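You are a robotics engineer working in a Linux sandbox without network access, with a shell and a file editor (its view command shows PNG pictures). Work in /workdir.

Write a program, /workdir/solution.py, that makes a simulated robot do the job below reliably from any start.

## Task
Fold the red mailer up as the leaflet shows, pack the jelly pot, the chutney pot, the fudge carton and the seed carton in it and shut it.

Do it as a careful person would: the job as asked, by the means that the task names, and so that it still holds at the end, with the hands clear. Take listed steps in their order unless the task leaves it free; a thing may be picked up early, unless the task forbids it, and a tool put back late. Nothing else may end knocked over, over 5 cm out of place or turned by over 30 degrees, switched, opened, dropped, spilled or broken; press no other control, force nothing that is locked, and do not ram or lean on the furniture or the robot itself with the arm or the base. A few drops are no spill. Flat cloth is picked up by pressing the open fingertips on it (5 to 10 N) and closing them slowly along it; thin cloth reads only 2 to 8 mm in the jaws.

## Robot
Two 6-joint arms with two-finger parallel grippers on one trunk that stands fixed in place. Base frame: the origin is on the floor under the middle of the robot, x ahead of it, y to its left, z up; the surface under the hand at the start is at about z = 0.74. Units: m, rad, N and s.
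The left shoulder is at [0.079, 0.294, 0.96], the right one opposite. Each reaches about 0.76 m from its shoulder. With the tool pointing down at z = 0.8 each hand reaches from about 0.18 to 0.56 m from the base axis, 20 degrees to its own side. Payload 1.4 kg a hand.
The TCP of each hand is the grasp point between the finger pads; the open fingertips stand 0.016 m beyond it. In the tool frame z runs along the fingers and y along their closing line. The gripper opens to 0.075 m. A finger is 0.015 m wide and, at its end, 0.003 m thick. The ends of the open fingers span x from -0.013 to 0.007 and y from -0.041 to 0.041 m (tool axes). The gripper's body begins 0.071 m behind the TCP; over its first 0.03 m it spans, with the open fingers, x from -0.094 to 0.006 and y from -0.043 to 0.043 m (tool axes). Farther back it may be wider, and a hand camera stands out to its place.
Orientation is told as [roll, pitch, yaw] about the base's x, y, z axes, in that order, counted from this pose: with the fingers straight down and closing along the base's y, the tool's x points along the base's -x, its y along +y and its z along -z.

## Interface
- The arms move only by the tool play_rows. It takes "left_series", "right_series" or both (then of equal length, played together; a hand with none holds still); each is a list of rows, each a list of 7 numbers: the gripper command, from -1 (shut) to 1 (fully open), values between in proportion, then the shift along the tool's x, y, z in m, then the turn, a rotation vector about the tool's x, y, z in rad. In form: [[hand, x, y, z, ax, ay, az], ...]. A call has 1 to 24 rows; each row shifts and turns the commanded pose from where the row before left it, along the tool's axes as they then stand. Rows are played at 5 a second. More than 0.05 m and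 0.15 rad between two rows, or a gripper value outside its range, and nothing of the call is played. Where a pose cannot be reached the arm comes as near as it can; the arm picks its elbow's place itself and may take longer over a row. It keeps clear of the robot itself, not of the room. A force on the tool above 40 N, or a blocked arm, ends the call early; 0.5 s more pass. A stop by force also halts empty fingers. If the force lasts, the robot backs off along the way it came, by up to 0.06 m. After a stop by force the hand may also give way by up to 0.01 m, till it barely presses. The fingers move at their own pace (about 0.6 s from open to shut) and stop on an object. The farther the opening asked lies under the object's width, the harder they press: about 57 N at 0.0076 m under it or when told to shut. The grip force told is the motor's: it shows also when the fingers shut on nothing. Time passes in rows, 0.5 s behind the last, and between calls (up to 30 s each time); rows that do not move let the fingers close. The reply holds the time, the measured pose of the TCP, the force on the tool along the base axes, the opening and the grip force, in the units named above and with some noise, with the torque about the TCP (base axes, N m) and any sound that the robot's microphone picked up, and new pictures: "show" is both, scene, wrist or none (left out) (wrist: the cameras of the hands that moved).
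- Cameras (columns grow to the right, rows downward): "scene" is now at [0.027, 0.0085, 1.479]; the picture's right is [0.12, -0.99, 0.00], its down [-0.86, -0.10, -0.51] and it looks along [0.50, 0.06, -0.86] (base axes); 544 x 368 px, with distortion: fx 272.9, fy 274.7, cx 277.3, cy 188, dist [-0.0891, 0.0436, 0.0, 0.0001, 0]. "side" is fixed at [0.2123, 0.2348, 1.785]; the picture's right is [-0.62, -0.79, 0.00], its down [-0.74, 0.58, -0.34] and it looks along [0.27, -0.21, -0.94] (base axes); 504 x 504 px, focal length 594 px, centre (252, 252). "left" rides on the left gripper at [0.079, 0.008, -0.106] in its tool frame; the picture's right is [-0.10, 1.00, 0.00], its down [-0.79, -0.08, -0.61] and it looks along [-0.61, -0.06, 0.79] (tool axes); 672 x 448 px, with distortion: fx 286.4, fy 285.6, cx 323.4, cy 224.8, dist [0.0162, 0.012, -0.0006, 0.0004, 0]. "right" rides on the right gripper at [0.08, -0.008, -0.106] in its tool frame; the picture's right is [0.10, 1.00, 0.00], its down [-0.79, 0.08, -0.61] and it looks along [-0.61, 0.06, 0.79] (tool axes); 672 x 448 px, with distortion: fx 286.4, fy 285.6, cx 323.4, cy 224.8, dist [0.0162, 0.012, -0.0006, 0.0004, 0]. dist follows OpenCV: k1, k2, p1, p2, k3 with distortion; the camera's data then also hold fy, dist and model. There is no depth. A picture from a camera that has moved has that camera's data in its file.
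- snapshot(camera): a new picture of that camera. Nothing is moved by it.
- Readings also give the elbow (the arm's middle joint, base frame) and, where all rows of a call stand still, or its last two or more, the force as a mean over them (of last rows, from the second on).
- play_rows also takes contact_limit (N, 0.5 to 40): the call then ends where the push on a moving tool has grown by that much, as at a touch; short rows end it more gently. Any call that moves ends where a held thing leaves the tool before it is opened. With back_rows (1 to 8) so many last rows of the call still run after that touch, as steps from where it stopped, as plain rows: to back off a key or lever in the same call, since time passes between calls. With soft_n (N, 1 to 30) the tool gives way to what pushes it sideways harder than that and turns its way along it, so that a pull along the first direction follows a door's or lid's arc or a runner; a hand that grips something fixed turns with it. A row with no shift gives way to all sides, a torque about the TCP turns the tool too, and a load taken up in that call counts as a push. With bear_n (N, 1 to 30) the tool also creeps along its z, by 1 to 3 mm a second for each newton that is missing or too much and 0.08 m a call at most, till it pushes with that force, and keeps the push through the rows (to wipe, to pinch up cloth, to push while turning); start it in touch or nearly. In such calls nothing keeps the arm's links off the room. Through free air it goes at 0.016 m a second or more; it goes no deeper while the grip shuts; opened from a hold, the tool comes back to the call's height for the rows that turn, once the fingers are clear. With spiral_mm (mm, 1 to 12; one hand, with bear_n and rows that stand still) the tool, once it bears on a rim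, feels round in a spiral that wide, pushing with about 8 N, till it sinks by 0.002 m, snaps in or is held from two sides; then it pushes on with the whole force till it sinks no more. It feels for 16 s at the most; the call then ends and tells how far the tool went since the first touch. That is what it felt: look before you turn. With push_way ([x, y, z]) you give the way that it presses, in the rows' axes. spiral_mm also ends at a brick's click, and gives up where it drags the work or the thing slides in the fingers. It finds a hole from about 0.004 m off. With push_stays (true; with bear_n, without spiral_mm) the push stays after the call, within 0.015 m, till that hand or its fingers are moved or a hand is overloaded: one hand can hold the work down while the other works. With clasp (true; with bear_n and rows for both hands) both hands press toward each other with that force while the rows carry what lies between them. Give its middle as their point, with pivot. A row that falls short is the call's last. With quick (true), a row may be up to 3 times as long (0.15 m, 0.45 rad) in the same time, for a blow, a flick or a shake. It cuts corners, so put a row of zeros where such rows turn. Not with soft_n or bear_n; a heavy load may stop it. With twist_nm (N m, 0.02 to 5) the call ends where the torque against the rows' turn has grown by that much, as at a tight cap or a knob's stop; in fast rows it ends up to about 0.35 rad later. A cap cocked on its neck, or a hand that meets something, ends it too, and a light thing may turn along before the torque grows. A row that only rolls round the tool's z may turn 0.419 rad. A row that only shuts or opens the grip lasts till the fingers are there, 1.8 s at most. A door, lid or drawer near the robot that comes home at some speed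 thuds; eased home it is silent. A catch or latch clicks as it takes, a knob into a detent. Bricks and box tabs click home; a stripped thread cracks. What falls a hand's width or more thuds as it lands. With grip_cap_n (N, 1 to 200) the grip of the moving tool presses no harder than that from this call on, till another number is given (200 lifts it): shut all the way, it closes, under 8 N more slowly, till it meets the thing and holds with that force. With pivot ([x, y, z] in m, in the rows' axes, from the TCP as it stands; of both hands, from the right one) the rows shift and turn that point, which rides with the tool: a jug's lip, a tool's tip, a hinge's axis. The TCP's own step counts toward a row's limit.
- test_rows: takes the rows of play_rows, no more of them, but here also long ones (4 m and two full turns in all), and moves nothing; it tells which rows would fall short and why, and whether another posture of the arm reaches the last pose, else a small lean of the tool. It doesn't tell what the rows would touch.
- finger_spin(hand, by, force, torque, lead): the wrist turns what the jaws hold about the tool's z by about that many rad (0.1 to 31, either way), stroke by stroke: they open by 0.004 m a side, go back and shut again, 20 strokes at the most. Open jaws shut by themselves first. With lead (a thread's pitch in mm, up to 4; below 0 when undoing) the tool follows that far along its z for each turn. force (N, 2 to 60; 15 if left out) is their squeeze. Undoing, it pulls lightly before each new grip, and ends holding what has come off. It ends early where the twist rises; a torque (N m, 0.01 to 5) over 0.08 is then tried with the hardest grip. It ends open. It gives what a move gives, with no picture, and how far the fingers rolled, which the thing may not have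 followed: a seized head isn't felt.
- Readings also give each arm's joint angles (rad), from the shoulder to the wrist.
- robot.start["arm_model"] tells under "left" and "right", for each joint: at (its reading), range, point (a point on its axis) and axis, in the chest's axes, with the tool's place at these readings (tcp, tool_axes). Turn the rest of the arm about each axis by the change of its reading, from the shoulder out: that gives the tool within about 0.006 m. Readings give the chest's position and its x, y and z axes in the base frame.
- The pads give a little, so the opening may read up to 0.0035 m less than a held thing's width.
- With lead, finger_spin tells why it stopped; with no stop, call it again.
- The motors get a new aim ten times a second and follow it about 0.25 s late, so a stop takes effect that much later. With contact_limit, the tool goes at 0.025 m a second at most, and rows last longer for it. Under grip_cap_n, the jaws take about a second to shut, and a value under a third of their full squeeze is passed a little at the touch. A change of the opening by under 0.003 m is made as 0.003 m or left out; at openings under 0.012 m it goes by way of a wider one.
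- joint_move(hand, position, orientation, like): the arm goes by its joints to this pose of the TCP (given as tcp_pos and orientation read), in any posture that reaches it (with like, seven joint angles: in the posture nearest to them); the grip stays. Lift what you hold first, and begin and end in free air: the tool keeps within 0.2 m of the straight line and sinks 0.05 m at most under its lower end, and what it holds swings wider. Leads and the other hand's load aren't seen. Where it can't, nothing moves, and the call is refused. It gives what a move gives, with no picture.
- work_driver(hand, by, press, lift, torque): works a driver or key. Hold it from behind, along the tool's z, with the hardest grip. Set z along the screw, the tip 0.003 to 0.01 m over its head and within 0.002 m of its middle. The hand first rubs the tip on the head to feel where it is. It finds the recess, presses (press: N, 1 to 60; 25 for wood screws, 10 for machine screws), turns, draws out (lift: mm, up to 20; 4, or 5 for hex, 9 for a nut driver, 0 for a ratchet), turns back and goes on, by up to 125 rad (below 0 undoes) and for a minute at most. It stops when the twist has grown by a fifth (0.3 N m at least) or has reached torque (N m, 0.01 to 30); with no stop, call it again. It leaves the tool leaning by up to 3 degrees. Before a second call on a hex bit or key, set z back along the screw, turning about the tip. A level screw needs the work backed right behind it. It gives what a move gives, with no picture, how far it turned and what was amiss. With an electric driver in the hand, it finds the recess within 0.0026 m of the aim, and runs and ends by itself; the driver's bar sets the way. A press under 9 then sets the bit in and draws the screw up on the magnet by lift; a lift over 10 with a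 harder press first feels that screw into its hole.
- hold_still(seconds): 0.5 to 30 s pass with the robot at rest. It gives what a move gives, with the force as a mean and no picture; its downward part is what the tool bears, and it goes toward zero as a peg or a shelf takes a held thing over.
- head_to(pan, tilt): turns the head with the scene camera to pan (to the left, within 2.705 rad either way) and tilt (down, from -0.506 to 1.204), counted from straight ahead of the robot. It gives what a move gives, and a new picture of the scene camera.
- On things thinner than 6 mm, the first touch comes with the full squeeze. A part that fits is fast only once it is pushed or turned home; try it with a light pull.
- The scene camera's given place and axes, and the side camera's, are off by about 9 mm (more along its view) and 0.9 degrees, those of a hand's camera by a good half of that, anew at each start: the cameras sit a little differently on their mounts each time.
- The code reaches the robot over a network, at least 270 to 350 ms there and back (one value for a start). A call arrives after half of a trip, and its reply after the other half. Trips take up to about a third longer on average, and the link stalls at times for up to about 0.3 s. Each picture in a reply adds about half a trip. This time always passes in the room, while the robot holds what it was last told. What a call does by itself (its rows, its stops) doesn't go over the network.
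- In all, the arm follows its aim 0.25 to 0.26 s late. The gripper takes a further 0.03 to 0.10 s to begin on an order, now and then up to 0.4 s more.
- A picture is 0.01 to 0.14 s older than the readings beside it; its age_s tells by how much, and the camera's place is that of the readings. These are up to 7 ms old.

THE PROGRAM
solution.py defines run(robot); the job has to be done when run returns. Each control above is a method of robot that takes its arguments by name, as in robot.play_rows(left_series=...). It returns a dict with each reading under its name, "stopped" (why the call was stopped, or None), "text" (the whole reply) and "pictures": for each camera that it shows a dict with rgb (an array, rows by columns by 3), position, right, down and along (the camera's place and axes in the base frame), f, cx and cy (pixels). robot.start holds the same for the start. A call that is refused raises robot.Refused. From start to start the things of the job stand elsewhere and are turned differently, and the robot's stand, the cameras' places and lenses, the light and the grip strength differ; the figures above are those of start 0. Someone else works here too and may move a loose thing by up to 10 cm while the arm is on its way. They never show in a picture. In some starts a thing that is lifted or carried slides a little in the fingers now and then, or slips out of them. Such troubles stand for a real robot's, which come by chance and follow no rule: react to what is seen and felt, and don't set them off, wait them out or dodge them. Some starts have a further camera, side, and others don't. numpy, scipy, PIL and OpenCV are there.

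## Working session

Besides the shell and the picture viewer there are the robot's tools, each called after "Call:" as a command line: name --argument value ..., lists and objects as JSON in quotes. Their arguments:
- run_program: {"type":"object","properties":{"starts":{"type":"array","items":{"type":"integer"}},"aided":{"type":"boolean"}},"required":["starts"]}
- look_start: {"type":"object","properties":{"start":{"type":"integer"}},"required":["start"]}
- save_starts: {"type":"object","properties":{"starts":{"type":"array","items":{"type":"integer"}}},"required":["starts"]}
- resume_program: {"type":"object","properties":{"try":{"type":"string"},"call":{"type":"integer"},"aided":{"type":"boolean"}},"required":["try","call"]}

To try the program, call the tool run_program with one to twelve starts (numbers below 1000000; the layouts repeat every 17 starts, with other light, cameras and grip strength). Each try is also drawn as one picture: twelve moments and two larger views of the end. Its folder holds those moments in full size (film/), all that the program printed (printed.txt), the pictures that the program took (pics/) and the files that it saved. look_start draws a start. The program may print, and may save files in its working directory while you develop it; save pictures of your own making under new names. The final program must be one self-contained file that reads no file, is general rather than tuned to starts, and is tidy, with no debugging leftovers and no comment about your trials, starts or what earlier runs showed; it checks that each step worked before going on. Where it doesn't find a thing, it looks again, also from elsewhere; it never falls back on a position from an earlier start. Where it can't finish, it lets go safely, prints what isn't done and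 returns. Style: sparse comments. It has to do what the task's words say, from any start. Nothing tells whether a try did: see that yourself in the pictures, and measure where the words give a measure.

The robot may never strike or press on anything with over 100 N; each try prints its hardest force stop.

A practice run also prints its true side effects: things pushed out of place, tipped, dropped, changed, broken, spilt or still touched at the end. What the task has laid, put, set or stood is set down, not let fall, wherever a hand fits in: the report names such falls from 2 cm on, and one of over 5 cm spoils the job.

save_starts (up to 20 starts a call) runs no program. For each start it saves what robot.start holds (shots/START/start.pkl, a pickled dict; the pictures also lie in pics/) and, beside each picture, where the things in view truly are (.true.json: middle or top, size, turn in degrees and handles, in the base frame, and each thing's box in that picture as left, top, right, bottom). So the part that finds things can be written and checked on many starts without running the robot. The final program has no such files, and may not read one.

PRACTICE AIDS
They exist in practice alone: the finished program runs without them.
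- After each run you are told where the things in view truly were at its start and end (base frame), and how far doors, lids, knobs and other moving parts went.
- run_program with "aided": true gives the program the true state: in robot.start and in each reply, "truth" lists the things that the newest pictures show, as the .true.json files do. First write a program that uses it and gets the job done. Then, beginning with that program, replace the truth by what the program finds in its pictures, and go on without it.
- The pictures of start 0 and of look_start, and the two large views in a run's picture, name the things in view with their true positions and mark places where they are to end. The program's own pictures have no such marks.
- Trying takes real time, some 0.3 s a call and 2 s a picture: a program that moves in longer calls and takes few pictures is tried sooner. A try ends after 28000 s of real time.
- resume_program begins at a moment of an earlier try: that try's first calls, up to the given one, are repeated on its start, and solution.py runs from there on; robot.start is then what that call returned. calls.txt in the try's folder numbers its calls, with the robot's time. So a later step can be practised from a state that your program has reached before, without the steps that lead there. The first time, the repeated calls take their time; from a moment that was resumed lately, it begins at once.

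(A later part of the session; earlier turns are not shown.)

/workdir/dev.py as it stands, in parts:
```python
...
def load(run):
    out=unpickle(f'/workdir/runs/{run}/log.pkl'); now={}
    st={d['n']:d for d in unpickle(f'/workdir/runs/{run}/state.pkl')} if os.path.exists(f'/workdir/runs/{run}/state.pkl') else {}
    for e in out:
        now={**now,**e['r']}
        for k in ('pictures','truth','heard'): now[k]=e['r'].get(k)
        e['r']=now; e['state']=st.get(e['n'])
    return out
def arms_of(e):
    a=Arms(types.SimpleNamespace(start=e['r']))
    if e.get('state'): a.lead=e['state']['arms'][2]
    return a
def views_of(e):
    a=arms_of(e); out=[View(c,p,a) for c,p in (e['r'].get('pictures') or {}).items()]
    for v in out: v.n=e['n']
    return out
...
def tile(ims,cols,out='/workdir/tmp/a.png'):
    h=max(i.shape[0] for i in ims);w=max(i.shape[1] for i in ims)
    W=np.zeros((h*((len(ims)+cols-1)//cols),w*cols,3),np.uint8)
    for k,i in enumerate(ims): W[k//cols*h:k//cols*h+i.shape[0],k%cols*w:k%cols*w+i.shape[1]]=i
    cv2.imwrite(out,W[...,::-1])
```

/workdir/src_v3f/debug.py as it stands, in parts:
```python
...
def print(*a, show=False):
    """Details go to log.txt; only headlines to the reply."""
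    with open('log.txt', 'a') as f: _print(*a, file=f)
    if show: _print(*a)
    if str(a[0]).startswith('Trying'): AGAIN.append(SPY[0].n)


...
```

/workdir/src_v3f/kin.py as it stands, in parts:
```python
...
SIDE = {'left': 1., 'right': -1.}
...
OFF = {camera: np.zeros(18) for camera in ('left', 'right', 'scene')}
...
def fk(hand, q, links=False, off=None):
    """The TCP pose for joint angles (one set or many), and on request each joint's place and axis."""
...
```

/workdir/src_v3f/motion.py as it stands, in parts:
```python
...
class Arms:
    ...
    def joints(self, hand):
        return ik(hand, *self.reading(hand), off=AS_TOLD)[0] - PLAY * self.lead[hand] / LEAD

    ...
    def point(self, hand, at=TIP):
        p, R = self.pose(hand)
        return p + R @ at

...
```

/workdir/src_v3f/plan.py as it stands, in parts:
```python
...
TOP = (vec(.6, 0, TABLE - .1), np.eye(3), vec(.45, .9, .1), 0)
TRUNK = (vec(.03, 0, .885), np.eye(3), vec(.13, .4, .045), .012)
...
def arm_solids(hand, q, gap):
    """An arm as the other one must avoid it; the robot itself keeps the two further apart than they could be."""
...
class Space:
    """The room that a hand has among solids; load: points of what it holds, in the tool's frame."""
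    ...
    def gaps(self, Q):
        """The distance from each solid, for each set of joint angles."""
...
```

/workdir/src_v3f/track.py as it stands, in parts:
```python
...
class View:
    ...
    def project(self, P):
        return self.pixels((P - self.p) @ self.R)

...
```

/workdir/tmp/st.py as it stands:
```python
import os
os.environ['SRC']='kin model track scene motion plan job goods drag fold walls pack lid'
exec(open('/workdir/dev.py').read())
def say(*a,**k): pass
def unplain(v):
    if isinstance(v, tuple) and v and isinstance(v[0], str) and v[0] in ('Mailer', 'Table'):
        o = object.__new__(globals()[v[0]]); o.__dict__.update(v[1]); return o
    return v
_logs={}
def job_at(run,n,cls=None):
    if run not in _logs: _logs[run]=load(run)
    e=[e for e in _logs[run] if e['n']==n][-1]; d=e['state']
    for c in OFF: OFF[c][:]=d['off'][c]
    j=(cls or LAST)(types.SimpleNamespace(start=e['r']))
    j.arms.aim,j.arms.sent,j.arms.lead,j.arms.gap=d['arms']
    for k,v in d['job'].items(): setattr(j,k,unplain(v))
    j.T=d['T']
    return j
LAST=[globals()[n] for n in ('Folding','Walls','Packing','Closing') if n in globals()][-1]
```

```bash
cd /workdir && grep -c "leant on" runs/06[5-9]*/log.txt runs/070*/log.txt | grep -v ":0"; grep -h "leant on" runs/06[5-9]*/log.txt runs/070*/log.txt | cut -c1-150; python3 - <<'E'
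exec(open('/workdir/tmp/st.py').read())
for n in (397,398,399,421,422,423,424,425):
    j=job_at('070_start210',n); a=j.arms
    print(n,j.box.o.round(3),round(j.box.yaw,1),[ (h,a.point(h).round(3)) for h in SIDE], a.now.get('stopped'))
    q=a.joints('right'); p,R,links=fk('right',q,True)
    print('   links',[l[0].round(3) for l in links[2:5]], 'elbowL',np.round(a.now['left_elbow'],3))
    sol=[TOP,TRUNK]+arm_solids('left',a.joints('left'),0)
    sp=Space('right',.002,sol); print('   gaps',sp.gaps(q[None])[0].round(3))
E
```

```text
runs/065_start7/log.txt:1
runs/070_start210/log.txt:2
runs/070_start211/log.txt:1
runs/070_start212/log.txt:2
runs/070_start214/log.txt:1
  >>#433 ['the left forearm leant on something, up to 12 N']
  >>#399 ['the right forearm leant on something, up to 12 N', 'stopped in row 8 (right hand): the arm was blocked; the commanded pose is now the measu
  >>#423 ['the right forearm leant on something, up to 13 N']
  >>#431 ['the right forearm leant on something, up to 8 N']
  >>#406 ['the right forearm leant on something, up to 7 N']
  >>#407 ['the right forearm leant on something, up to 6 N']
  >>#421 ['the right forearm leant on something, up to 5 N']
397 [ 0.409 -0.005  0.74 ] -88.1 [('left', array([0.239, 0.541, 0.962])), ('right', array([ 0.428, -0.105,  0.768]))] None
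   links [array([ 0.179, -0.211,  1.194]), array([ 0.277, -0.138,  0.973]), array([ 0.318, -0.108,  0.919])] elbowL [0.085 0.334 1.223]
   gaps [0.021 0.068 0.599 0.586 0.604 0.603 0.56  0.586 0.498 0.524 0.374 0.439 0.593]
398 [ 0.409 -0.005  0.74 ] -88.1 [('left', array([0.448, 0.01 , 0.997])), ('right', array([ 0.428, -0.105,  0.767]))] None
   links [array([ 0.18 , -0.211,  1.194]), array([ 0.277, -0.138,  0.973]), array([ 0.317, -0.108,  0.919])] elbowL [0.124 0.263 1.218]
   gaps [0.02  0.068 0.103 0.116 0.105 0.121 0.128 0.165 0.109 0.136 0.348 0.231 0.203]
399 [ 0.409 -0.005  0.74 ] -88.1 [('left', array([ 0.398, -0.057,  0.968])), ('right', array([ 0.433, -0.104,  0.772]))] stopped in row 8 (right hand): the arm was blocked; the commanded pose is now the measured one
   links [array([ 0.179, -0.212,  1.194]), array([ 0.277, -0.139,  0.974]), array([ 0.319, -0.108,  0.921])] elbowL [0.116 0.253 1.219]
   gaps [0.022 0.068 0.043 0.052 0.04  0.057 0.052 0.091 0.069 0.089 0.346 0.174 0.134]
421 [ 0.409 -0.001  0.74 ] -88.1 [('left', array([0.24 , 0.542, 0.965])), ('right', array([ 0.432, -0.1  ,  0.766]))] None
   links [array([ 0.183, -0.207,  1.191]), array([ 0.28 , -0.134,  0.97 ]), array([ 0.32 , -0.103,  0.916])] elbowL [0.085 0.333 1.223]
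   gaps [0.017 0.069 0.596 0.583 0.601 0.6   0.557 0.582 0.496 0.521 0.372 0.437 0.59 ]
422 [ 0.409 -0.001  0.74 ] -88.1 [('left', array([0.443, 0.01 , 0.989])), ('right', array([ 0.432, -0.099,  0.766]))] None
   links [array([ 0.183, -0.207,  1.191]), array([ 0.28 , -0.134,  0.97 ]), array([ 0.32 , -0.103,  0.916])] elbowL [0.123 0.263 1.219]
   gaps [0.017 0.069 0.094 0.109 0.096 0.113 0.12  0.158 0.107 0.132 0.346 0.226 0.197]
423 [ 0.409 -0.001  0.74 ] -88.1 [('left', array([ 0.403, -0.054,  0.954])), ('right', array([ 0.432, -0.099,  0.765]))] None
   links [array([ 0.183, -0.207,  1.191]), array([ 0.28 , -0.134,  0.97 ]), array([ 0.32 , -0.103,  0.916])] elbowL [0.121 0.251 1.217]
   gaps [0.017 0.069 0.035 0.048 0.031 0.051 0.045 0.084 0.062 0.083 0.34  0.168 0.126]
424 [ 0.409 -0.001  0.74 ] -88.1 [('left', array([ 0.548, -0.054,  0.914])), ('right', array([ 0.432, -0.099,  0.765]))] None
   links [array([ 0.183, -0.207,  1.191]), array([ 0.28 , -0.134,  0.969]), array([ 0.32 , -0.103,  0.916])] elbowL [0.24  0.207 1.151]
   gaps [0.017 0.069 0.093 0.09  0.095 0.094 0.081 0.113 0.043 0.068 0.264 0.176 0.143]
425 [ 0.409 -0.001  0.74 ] -88.1 [('left', array([ 0.548, -0.053,  0.914])), ('right', array([ 0.432, -0.099,  0.765]))] None
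   links [array([ 0.183, -0.207,  1.191]), array([ 0.28 , -0.134,  0.969]), array([ 0.32 , -0.103,  0.916])] elbowL [0.24  0.207 1.151]
   gaps [0.017 0.069 0.093 0.09  0.095 0.094 0.081 0.113 0.042 0.068 0.264 0.176 0.143]
```

```bash
cd /workdir && python3 - <<'E'
exec(open('/workdir/tmp/st.py').read())
import glob,re
for d in sorted(glob.glob('runs/068*')+glob.glob('runs/070*')):
    run=d[5:]; txt=open(d+'/log.txt').read()
    for n in re.findall(r'#(\d+) leant l',txt):
        n=int(n); hit=[h for h in re.findall(r">>#(\d+) \['the \w+ forearm",txt) if n-4<=int(h)<=n]
        j=job_at(run,n-2); a=j.arms
        q=a.joints('right'); sp=Space('right',.002,[TRUNK]+arm_solids('left',a.joints('left'),0))
        print(run,n,hit,j.box.o[:2].round(3),round(j.box.yaw),'L',a.point('left').round(3),'R',a.point('right').round(3),np.degrees(q).round(),sp.gaps(q[None])[0][:6].round(3))
E
grep -B3 -A3 "leant on" runs/065_start7/log.txt runs/070_start21[124]/log.txt | cut -c1-200; sed -n '/^def hand_hulls/,/^def /p' src/*.py; grep -n "HULL\|HAND" src/model.py src/track.py | head
```

```text
runs/065_start7/log.txt-  look#432 d[0 3] y1.0 sh0.67 0s  
runs/065_start7/log.txt-Trying again: the left hand finds no free way
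runs/065_start7/log.txt-   at lean_lid:1662 travel:987
runs/065_start7/log.txt:  >>#433 ['the left forearm leant on something, up to 12 N']
runs/065_start7/log.txt-  look#441 d[1 2] y0.4 sh0.78 0s  
runs/065_start7/log.txt-  look#445 d[1 2] y0.5 sh0.69 0s  
runs/065_start7/log.txt-#450 pinch r[101  27  33] F[-0.2 -0.3  0.1] g2 | M[-1 -2  2] y-1 t0 | back=83 fearR=98
--
runs/070_start211/log.txt-#426 pinch r[100  32  39] F[-0.1  0.8 -1. ] g2 | M[ 0 -1  2] y-0 t0 | front=88 fearL=99
runs/070_start211/log.txt-#427 ear held r[99 20 27] F[ 0.6 -1.3 -7. ] g2 | M[-1 -1  2] y1 t0 | back=91
runs/070_start211/log.txt-  look#429 d[1 0] y-0.3 sh0.71 0s  
runs/070_start211/log.txt:  >>#431 ['the right forearm leant on something, up to 8 N']
runs/070_start211/log.txt-#433 leant l[ 55 138 175] F[ 0.4  1.8 -0.6] g0 r[99 19 26] F[ 0.7 -0.8 -7.7] g2 | M[-1 -2  2] y0 t0 | lid=-37 tuck=-2
runs/070_start211/log.txt-  look#437 d[0 -0] y0.9 sh0.66 0s  
runs/070_start211/log.txt-#440 tipped l[-244   -1   10] F[-1.2 -0.6  1.2] g0 r[105  15  34] F[-1.   2.9 -2.7] g2 | M[ 2 -8 13] y0 t5 | back=89 lid=-19 bearR=92 outerR=3
--
runs/070_start212/log.txt-#401 pinch r[101  33  40] F[-0.  -0.1  0.4] g2 | M[1 1 1] y-0 t0 | front=87 fearL=97
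runs/070_start212/log.txt-#402 ear held r[100  21  27] F[ 0.3 -1.  -7.9] g2 | M[1 2 2] y-0 t0 | back=91
runs/070_start212/log.txt-  look#404 d[1 -3] y-0.7 sh0.75 0s  
runs/070_start212/log.txt:  >>#406 ['the right forearm leant on something, up to 7 N']
runs/070_start212/log.txt:  >>#407 ['the right forearm leant on something, up to 6 N']
runs/070_start212/log.txt-#408 leant l[ 57 139 176] F[-0.3  1.3 -0.2] g0 r[98 22 27] F[ 0.5 -1.3 -7.7] g2 | M[-1  2  2] y1 t0 | lid=-36 tuck=-2
runs/070_start212/log.txt-  look#412 d[-0 -1] y0.7 sh0.66 0s  
runs/070_start212/log.txt-#416 tipped l[-244    1   11] F[-0.6 -0.2  0.6] g0 r[105  15  35] F[-1.1  3.3 -3.6] g2 | M[ 4 -6 12] y-1 t5 | back=88 lid=-18 outerR=3
--
runs/070_start214/log.txt-#416 pinch r[101  32  39] F[ 0.2 -0.   0.7] g2 | M[0 0 2] y0 t0 | front=87 fearL=98
runs/070_start214/log.txt-#417 ear held r[99 20 28] F[ 0.8 -1.8 -6. ] g2 | M[0 0 3] y0 t1 | back=89
runs/070_start214/log.txt-  look#419 d[0 -0] y0.1 sh0.84 0s  
runs/070_start214/log.txt:  >>#421 ['the right forearm leant on something, up to 5 N']
runs/070_start214/log.txt-#423 leant l[ 56 137 176] F[ 0.3  2.1 -1.1] g0 r[99 20 27] F[ 0.9 -1.5 -6.8] g2 | M[ 0 -2  2] y1 t0 | lid=-34 tuck=-2 bearR=91
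runs/070_start214/log.txt-  look#427 d[0 -1] y-0.4 sh0.70 0s  
runs/070_start214/log.txt-#431 tipped l[-244    0   11] F[-0.4 -0.1  0.3] g0 r[106  17  34] F[-0.8  1.8 -1.5] g2 | M[ 4 -5 13] y-1 t5 | back=87 lid=-17 outerR=3
def hand_hulls(p, R, gap):
    """Convex pieces that cover a gripper with its camera."""
    out = []
    for s in (-1, 1):
        rings = [[(x, s * (gap / 2 + y), z) for x in xs for y in (0, thick)] for xs, thick, z in
                 (((.006, -.005), .003, .016), ((.006, -.028), .008, -.008), ((.006, -.075), .028, -.06))]
        out += [rings[0] + rings[1], rings[1] + rings[2]]
    wide = max(.045, gap / 2 + .028)
    for xs, ys, zs in (((-.1, .008), (-wide, wide), (-.092, -.056)), ((-.075, -.013), (-.031, .031), (-.2, -.09)),
                       ((.07, .105), (-.022, .022), (-.135, -.1)), ((-.02, .08), (-.012, .012), (-.14, -.118))):
        out.append([(x, y, z) for x in xs for y in ys for z in zs])
    return [p + np.array(h) @ R.T for h in out]


def arm_hulls(hand, q):bash: 14347 Killed                     python3 - <<'E'
exec(open('/workdir/tmp/st.py').read())
import glob,re
for d in sorted(glob.glob('runs/068*')+glob.glob('runs/070*')):
    run=d[5:]; txt=open(d+'/log.txt').read()
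    for n in re.findall(r'#(\d+) leant l',txt):
        n=int(n); hit=[h for h in re.findall(r">>#(\d+) \['the \w+ forearm",txt) if n-4<=int(h)<=n]
        j=job_at(run,n-2); a=j.arms
        q=a.joints('right'); sp=Space('right',.002,[TRUNK]+arm_solids('left',a.joints('left'),0))
        print(run,n,hit,j.box.o[:2].round(3),round(j.box.yaw),'L',a.point('left').round(3),'R',a.point('right').round(3),np.degrees(q).round(),sp.gaps(q[None])[0][:6].round(3))
E
```

```bash
cd /workdir && sed -i 's/    if run not in _logs: _logs\[run\]=load(run)/    if run not in _logs: _logs.clear(); _logs[run]=load(run)/' tmp/st.py && python3 - <<'E'
exec(open('/workdir/tmp/st.py').read())
import glob,re
for d in sorted(glob.glob('runs/068*')+glob.glob('runs/070*')):
    run=d[5:]; txt=open(d+'/log.txt').read()
    for n in re.findall(r'#(\d+) leant l',txt):
        n=int(n); hit=[h for h in re.findall(r">>#(\d+) \['the \w+ forearm",txt) if n-4<=int(h)<=n]
        j=job_at(run,n-2); a=j.arms
        q=a.joints('right'); sp=Space('right',.002,[TRUNK]+arm_solids('left',a.joints('left'),0))
        print(run,n,hit,j.box.o[:2].round(3),round(j.box.yaw),'L',a.point('left').round(3),'R',a.point('right').round(3),np.degrees(q).round(),sp.gaps(q[None])[0][:6].round(3),flush=True)
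E
```

```text
068_start35 472 [] [0.416 0.002] -91 L [ 0.405 -0.049  0.947] R [ 0.433 -0.099  0.768] [ 37.  30. 132. -26. 116.  28.] [0.073 0.027 0.039 0.024 0.047 0.038]
068_start36 411 [] [ 0.406 -0.004] -93 L [ 0.393 -0.054  0.946] R [ 0.423 -0.105  0.766] [ 38.  29. 135. -27. 118.  29.] [0.065 0.03  0.038 0.026 0.047 0.038]
068_start38 442 [] [0.403 0.001] -90 L [ 0.395 -0.052  0.949] R [ 0.424 -0.097  0.768] [ 38.  30. 134. -25. 117.  25.] [0.063 0.028 0.041 0.024 0.045 0.039]
068_start39 392 [] [ 0.397 -0.002] -91 L [ 0.386 -0.05   0.946] R [ 0.419 -0.101  0.766] [ 39.  28. 136. -27. 119.  26.] [0.06  0.031 0.039 0.028 0.047 0.039]
068_start40 406 [] [0.41  0.001] -88 L [ 0.4   -0.051  0.952] R [ 0.427 -0.099  0.768] [ 38.  28. 135. -29. 114.  25.] [0.067 0.031 0.045 0.028 0.049 0.044]
068_start41 437 [] [ 0.416 -0.005] -90 L [ 0.404 -0.054  0.947] R [ 0.435 -0.104  0.766] [ 37.  30. 134. -29. 118.  27.] [0.073 0.031 0.04  0.027 0.048 0.04 ]
068_start44 415 [] [ 0.41  -0.001] -91 L [ 0.397 -0.051  0.944] R [ 0.43  -0.102  0.767] [ 37.  29. 135. -28. 116.  26.] [0.069 0.028 0.036 0.026 0.047 0.038]
068_start49 416 [] [ 0.411 -0.   ] -90 L [ 0.402 -0.05   0.951] R [ 0.431 -0.098  0.767] [ 38.  28. 135. -28. 115.  27.] [0.074 0.032 0.041 0.029 0.05  0.041]
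068_start50 430 [] [0.409 0.   ] -89 L [ 0.399 -0.048  0.946] R [ 0.428 -0.098  0.767] [ 40.  27. 137. -31. 121.  26.] [0.068 0.027 0.041 0.025 0.048 0.042]
070_start201 418 [] [ 0.407 -0.002] -89 L [ 0.399 -0.052  0.945] R [ 0.429 -0.1    0.767] [ 36.  28. 135. -28. 113.  31.] [0.068 0.027 0.038 0.023 0.046 0.038]
070_start202 414 [] [0.398 0.   ] -90 L [ 0.392 -0.052  0.948] R [ 0.42  -0.097  0.766] [ 41.  27. 138. -28. 117.  30.] [0.064 0.029 0.041 0.025 0.047 0.039]
070_start210 425 ['423'] [ 0.409 -0.001] -88 L [ 0.403 -0.054  0.954] R [ 0.432 -0.099  0.765] [ 38.  29. 135. -31. 114.  25.] [0.069 0.035 0.048 0.031 0.051 0.045]
070_start211 433 ['431'] [ 0.398 -0.002] -90 L [ 0.392 -0.057  0.96 ] R [ 0.417 -0.101  0.766] [ 39.  28. 137. -29. 119.  29.] [0.059 0.039 0.05  0.035 0.053 0.047]
070_start212 408 ['406', '407'] [ 0.402 -0.004] -88 L [ 0.398 -0.059  0.961] R [ 0.427 -0.101  0.767] [ 37.  28. 136. -30. 119.  28.] [0.065 0.04  0.05  0.036 0.052 0.047]
070_start213 394 [] [ 0.4   -0.001] -89 L [ 0.391 -0.053  0.944] R [ 0.423 -0.099  0.767] [ 40.  28. 137. -28. 119.  27.] [0.063 0.026 0.037 0.022 0.045 0.037]
070_start214 423 ['421'] [ 0.408 -0.003] -91 L [ 0.398 -0.055  0.949] R [ 0.427 -0.102  0.767] [ 38.  29. 135. -27. 117.  26.] [0.068 0.029 0.04  0.026 0.047 0.039]
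070_start215 460 [] [ 0.415 -0.003] -90 L [ 0.404 -0.054  0.943] R [ 0.436 -0.103  0.768] [ 35.  30. 133. -28. 114.  23.] [0.073 0.024 0.036 0.021 0.045 0.037]
```

```bash
cd /workdir && sed -n '/^def arm_hulls/,/^class /p' src/*.py | head -30; cat dev.py | head -60; ls runs/070_start210/pics | sed -n '1,3p'; ls runs/070_start210/pics | grep -E "^4(1[0-9]|2[0-9])"; ls runs/070_start210/film
```

```text
def arm_hulls(hand, q):
    links = fk(hand, q, True)[2]
    ball = np.array([(x, y, z) for x in (-1, 0, 1) for y in (-1, 0, 1) for z in (-1, 0, 1) if x or y or z], float)
    ball /= np.linalg.norm(ball, axis=1, keepdims=True)
    return [np.r_[links[i][0] + ball * r, links[i + 1][0] + ball * r] for i, r in ((1, .06), (2, .065), (3, .058))]


def redness(c):
    return np.log((c[..., 0] + 6) / (c[..., 1] + 6))


class View:
import pickle, sys, time, types, os
for _f in os.environ.get('SRC','kin model track scene motion plan').split():
    exec(open(f'/workdir/src/{_f}.py').read())
np.set_printoptions(precision=3,suppress=True,linewidth=200)
def unpickle(f):
    out=[]
    with open(f,'rb') as f:
        while f.peek(1): out.append(pickle.load(f))
    return out
def load(run):
    out=unpickle(f'/workdir/runs/{run}/log.pkl'); now={}
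    st={d['n']:d for d in unpickle(f'/workdir/runs/{run}/state.pkl')} if os.path.exists(f'/workdir/runs/{run}/state.pkl') else {}
    for e in out:
        now={**now,**e['r']}
        for k in ('pictures','truth','heard'): now[k]=e['r'].get(k)
        e['r']=now; e['state']=st.get(e['n'])
    return out
def arms_of(e):
    a=Arms(types.SimpleNamespace(start=e['r']))
    if e.get('state'): a.lead=e['state']['arms'][2]
    return a
def views_of(e):
    a=arms_of(e); out=[View(c,p,a) for c,p in (e['r'].get('pictures') or {}).items()]
    for v in out: v.n=e['n']
    return out
AB={'front wall':'front','back wall':'back','lid':'lid','tuck flap':'tuck'}
for a,n in(('right','R'),('left','L')):
    AB.update({f'{a} front ear':'fear'+n,f'{a} back ear':'bear'+n,f'{a} outer wall':'outer'+n,f'{a} wall top':'top'+n,f'{a} inner wall':'inner'+n,f'{a} lid wing':'wing'+n})
def truth(T,old=None):
    ang=dict(old.ang) if old else {}; m=old
    for t in T or []:
        if t['name']=='red mailer': m=Mailer(vec(*t['centre'][:2],.74),t['yaw'])
        elif 'now' in t: ang[AB[t['name'][11:]]]=t['now']
    return Mailer(m.o,m.yaw,ang)
def reset():
    for o in OFF.values(): o[:]=0
def draw(v,m,sc=1):
    im=cv2.resize(v.rgb,None,fx=sc,fy=sc,interpolation=cv2.INTER_CUBIC)
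    F=frames(m.ang); eye=m.local(v.p)
    for c in cv2.findContours(v.blind.astype(np.uint8),cv2.RETR_LIST,cv2.CHAIN_APPROX_NONE)[0]: cv2.polylines(im,[(c*sc).astype(np.int32)],True,(0,120,255),1)
    for p in visible_edges(v,m,ALL)[2]:
        if np.abs(p).max()<2000: cv2.circle(im,tuple(((p+.5)*sc).astype(int)),1,(255,255,0),-1)
    if getattr(v,'edges',None) and 'miss' in v.edges:
        for p,r in zip(v.edges['px'],v.edges['miss']): cv2.circle(im,tuple(((p+.5)*sc).astype(int)),1,(0,255,0) if abs(r)<1.5 else (255,0,255),-1)
    return im
def tile(ims,cols,out='/workdir/tmp/a.png'):
    h=max(i.shape[0] for i in ims);w=max(i.shape[1] for i in ims)
    W=np.zeros((h*((len(ims)+cols-1)//cols),w*cols,3),np.uint8)
    for k,i in enumerate(ims): W[k//cols*h:k//cols*h+i.shape[0],k%cols*w:k%cols*w+i.shape[1]]=i
    cv2.imwrite(out,W[...,::-1])
000_left.json
000_left.png
000_right.json
414_scene.json
414_scene.png
415_left.json
415_left.png
416_right.json
416_right.png
422_scene.json
422_scene.png
423_right.json
423_right.png
00_0s.png
01_182s.png
02_404s.png
03_762s.png
04_885s.png
05_992s.png
06_1075s.png
07_1147s.png
08_1235s.png
09_1355s.png
10_1415s.png
11_1517s.png
```

```bash
cd /workdir && python3 - <<'E'
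exec(open('/workdir/tmp/st.py').read())
L=load('070_start210'); ims=[]
for e in L:
    if e['n'] in (426,427,428,436,437,438,439,440,441,442) and e['r'].get('pictures'):
        d=e['state']
        for c in OFF: OFF[c][:]=d['off'][c]
        for v in views_of(e):
            if v.name=='right' or (v.name=='scene' and e['n']>430) or (v.name=='left' and e['n']>438): continue
            a=arms_of(e); sc=2 if v.name=='scene' else 1
            im=cv2.resize(v.rgb,None,fx=sc,fy=sc,interpolation=cv2.INTER_CUBIC)
            for h in SIDE:
                links=fk(h,a.joints(h),True)[2]
                P=[l[0] for l in links[2:5]]+[links[4][0]+links[4][1]*SIDE[h]*k for k in (.03,.06,.09)]
                for k,p in enumerate(v.project(np.array(P))):
                    if np.abs(p).max()<3000: cv2.circle(im,tuple(((p+.5)*sc).astype(int)),3,(255,255,0) if k<3 else (0,255,255),-1)
            if sc==2: im=im[150:700,200:900]
            ims.append(im); print(e['n'],v.name)
tile(ims,2)
E
```

```text
427 scene
428 left
437 left
```

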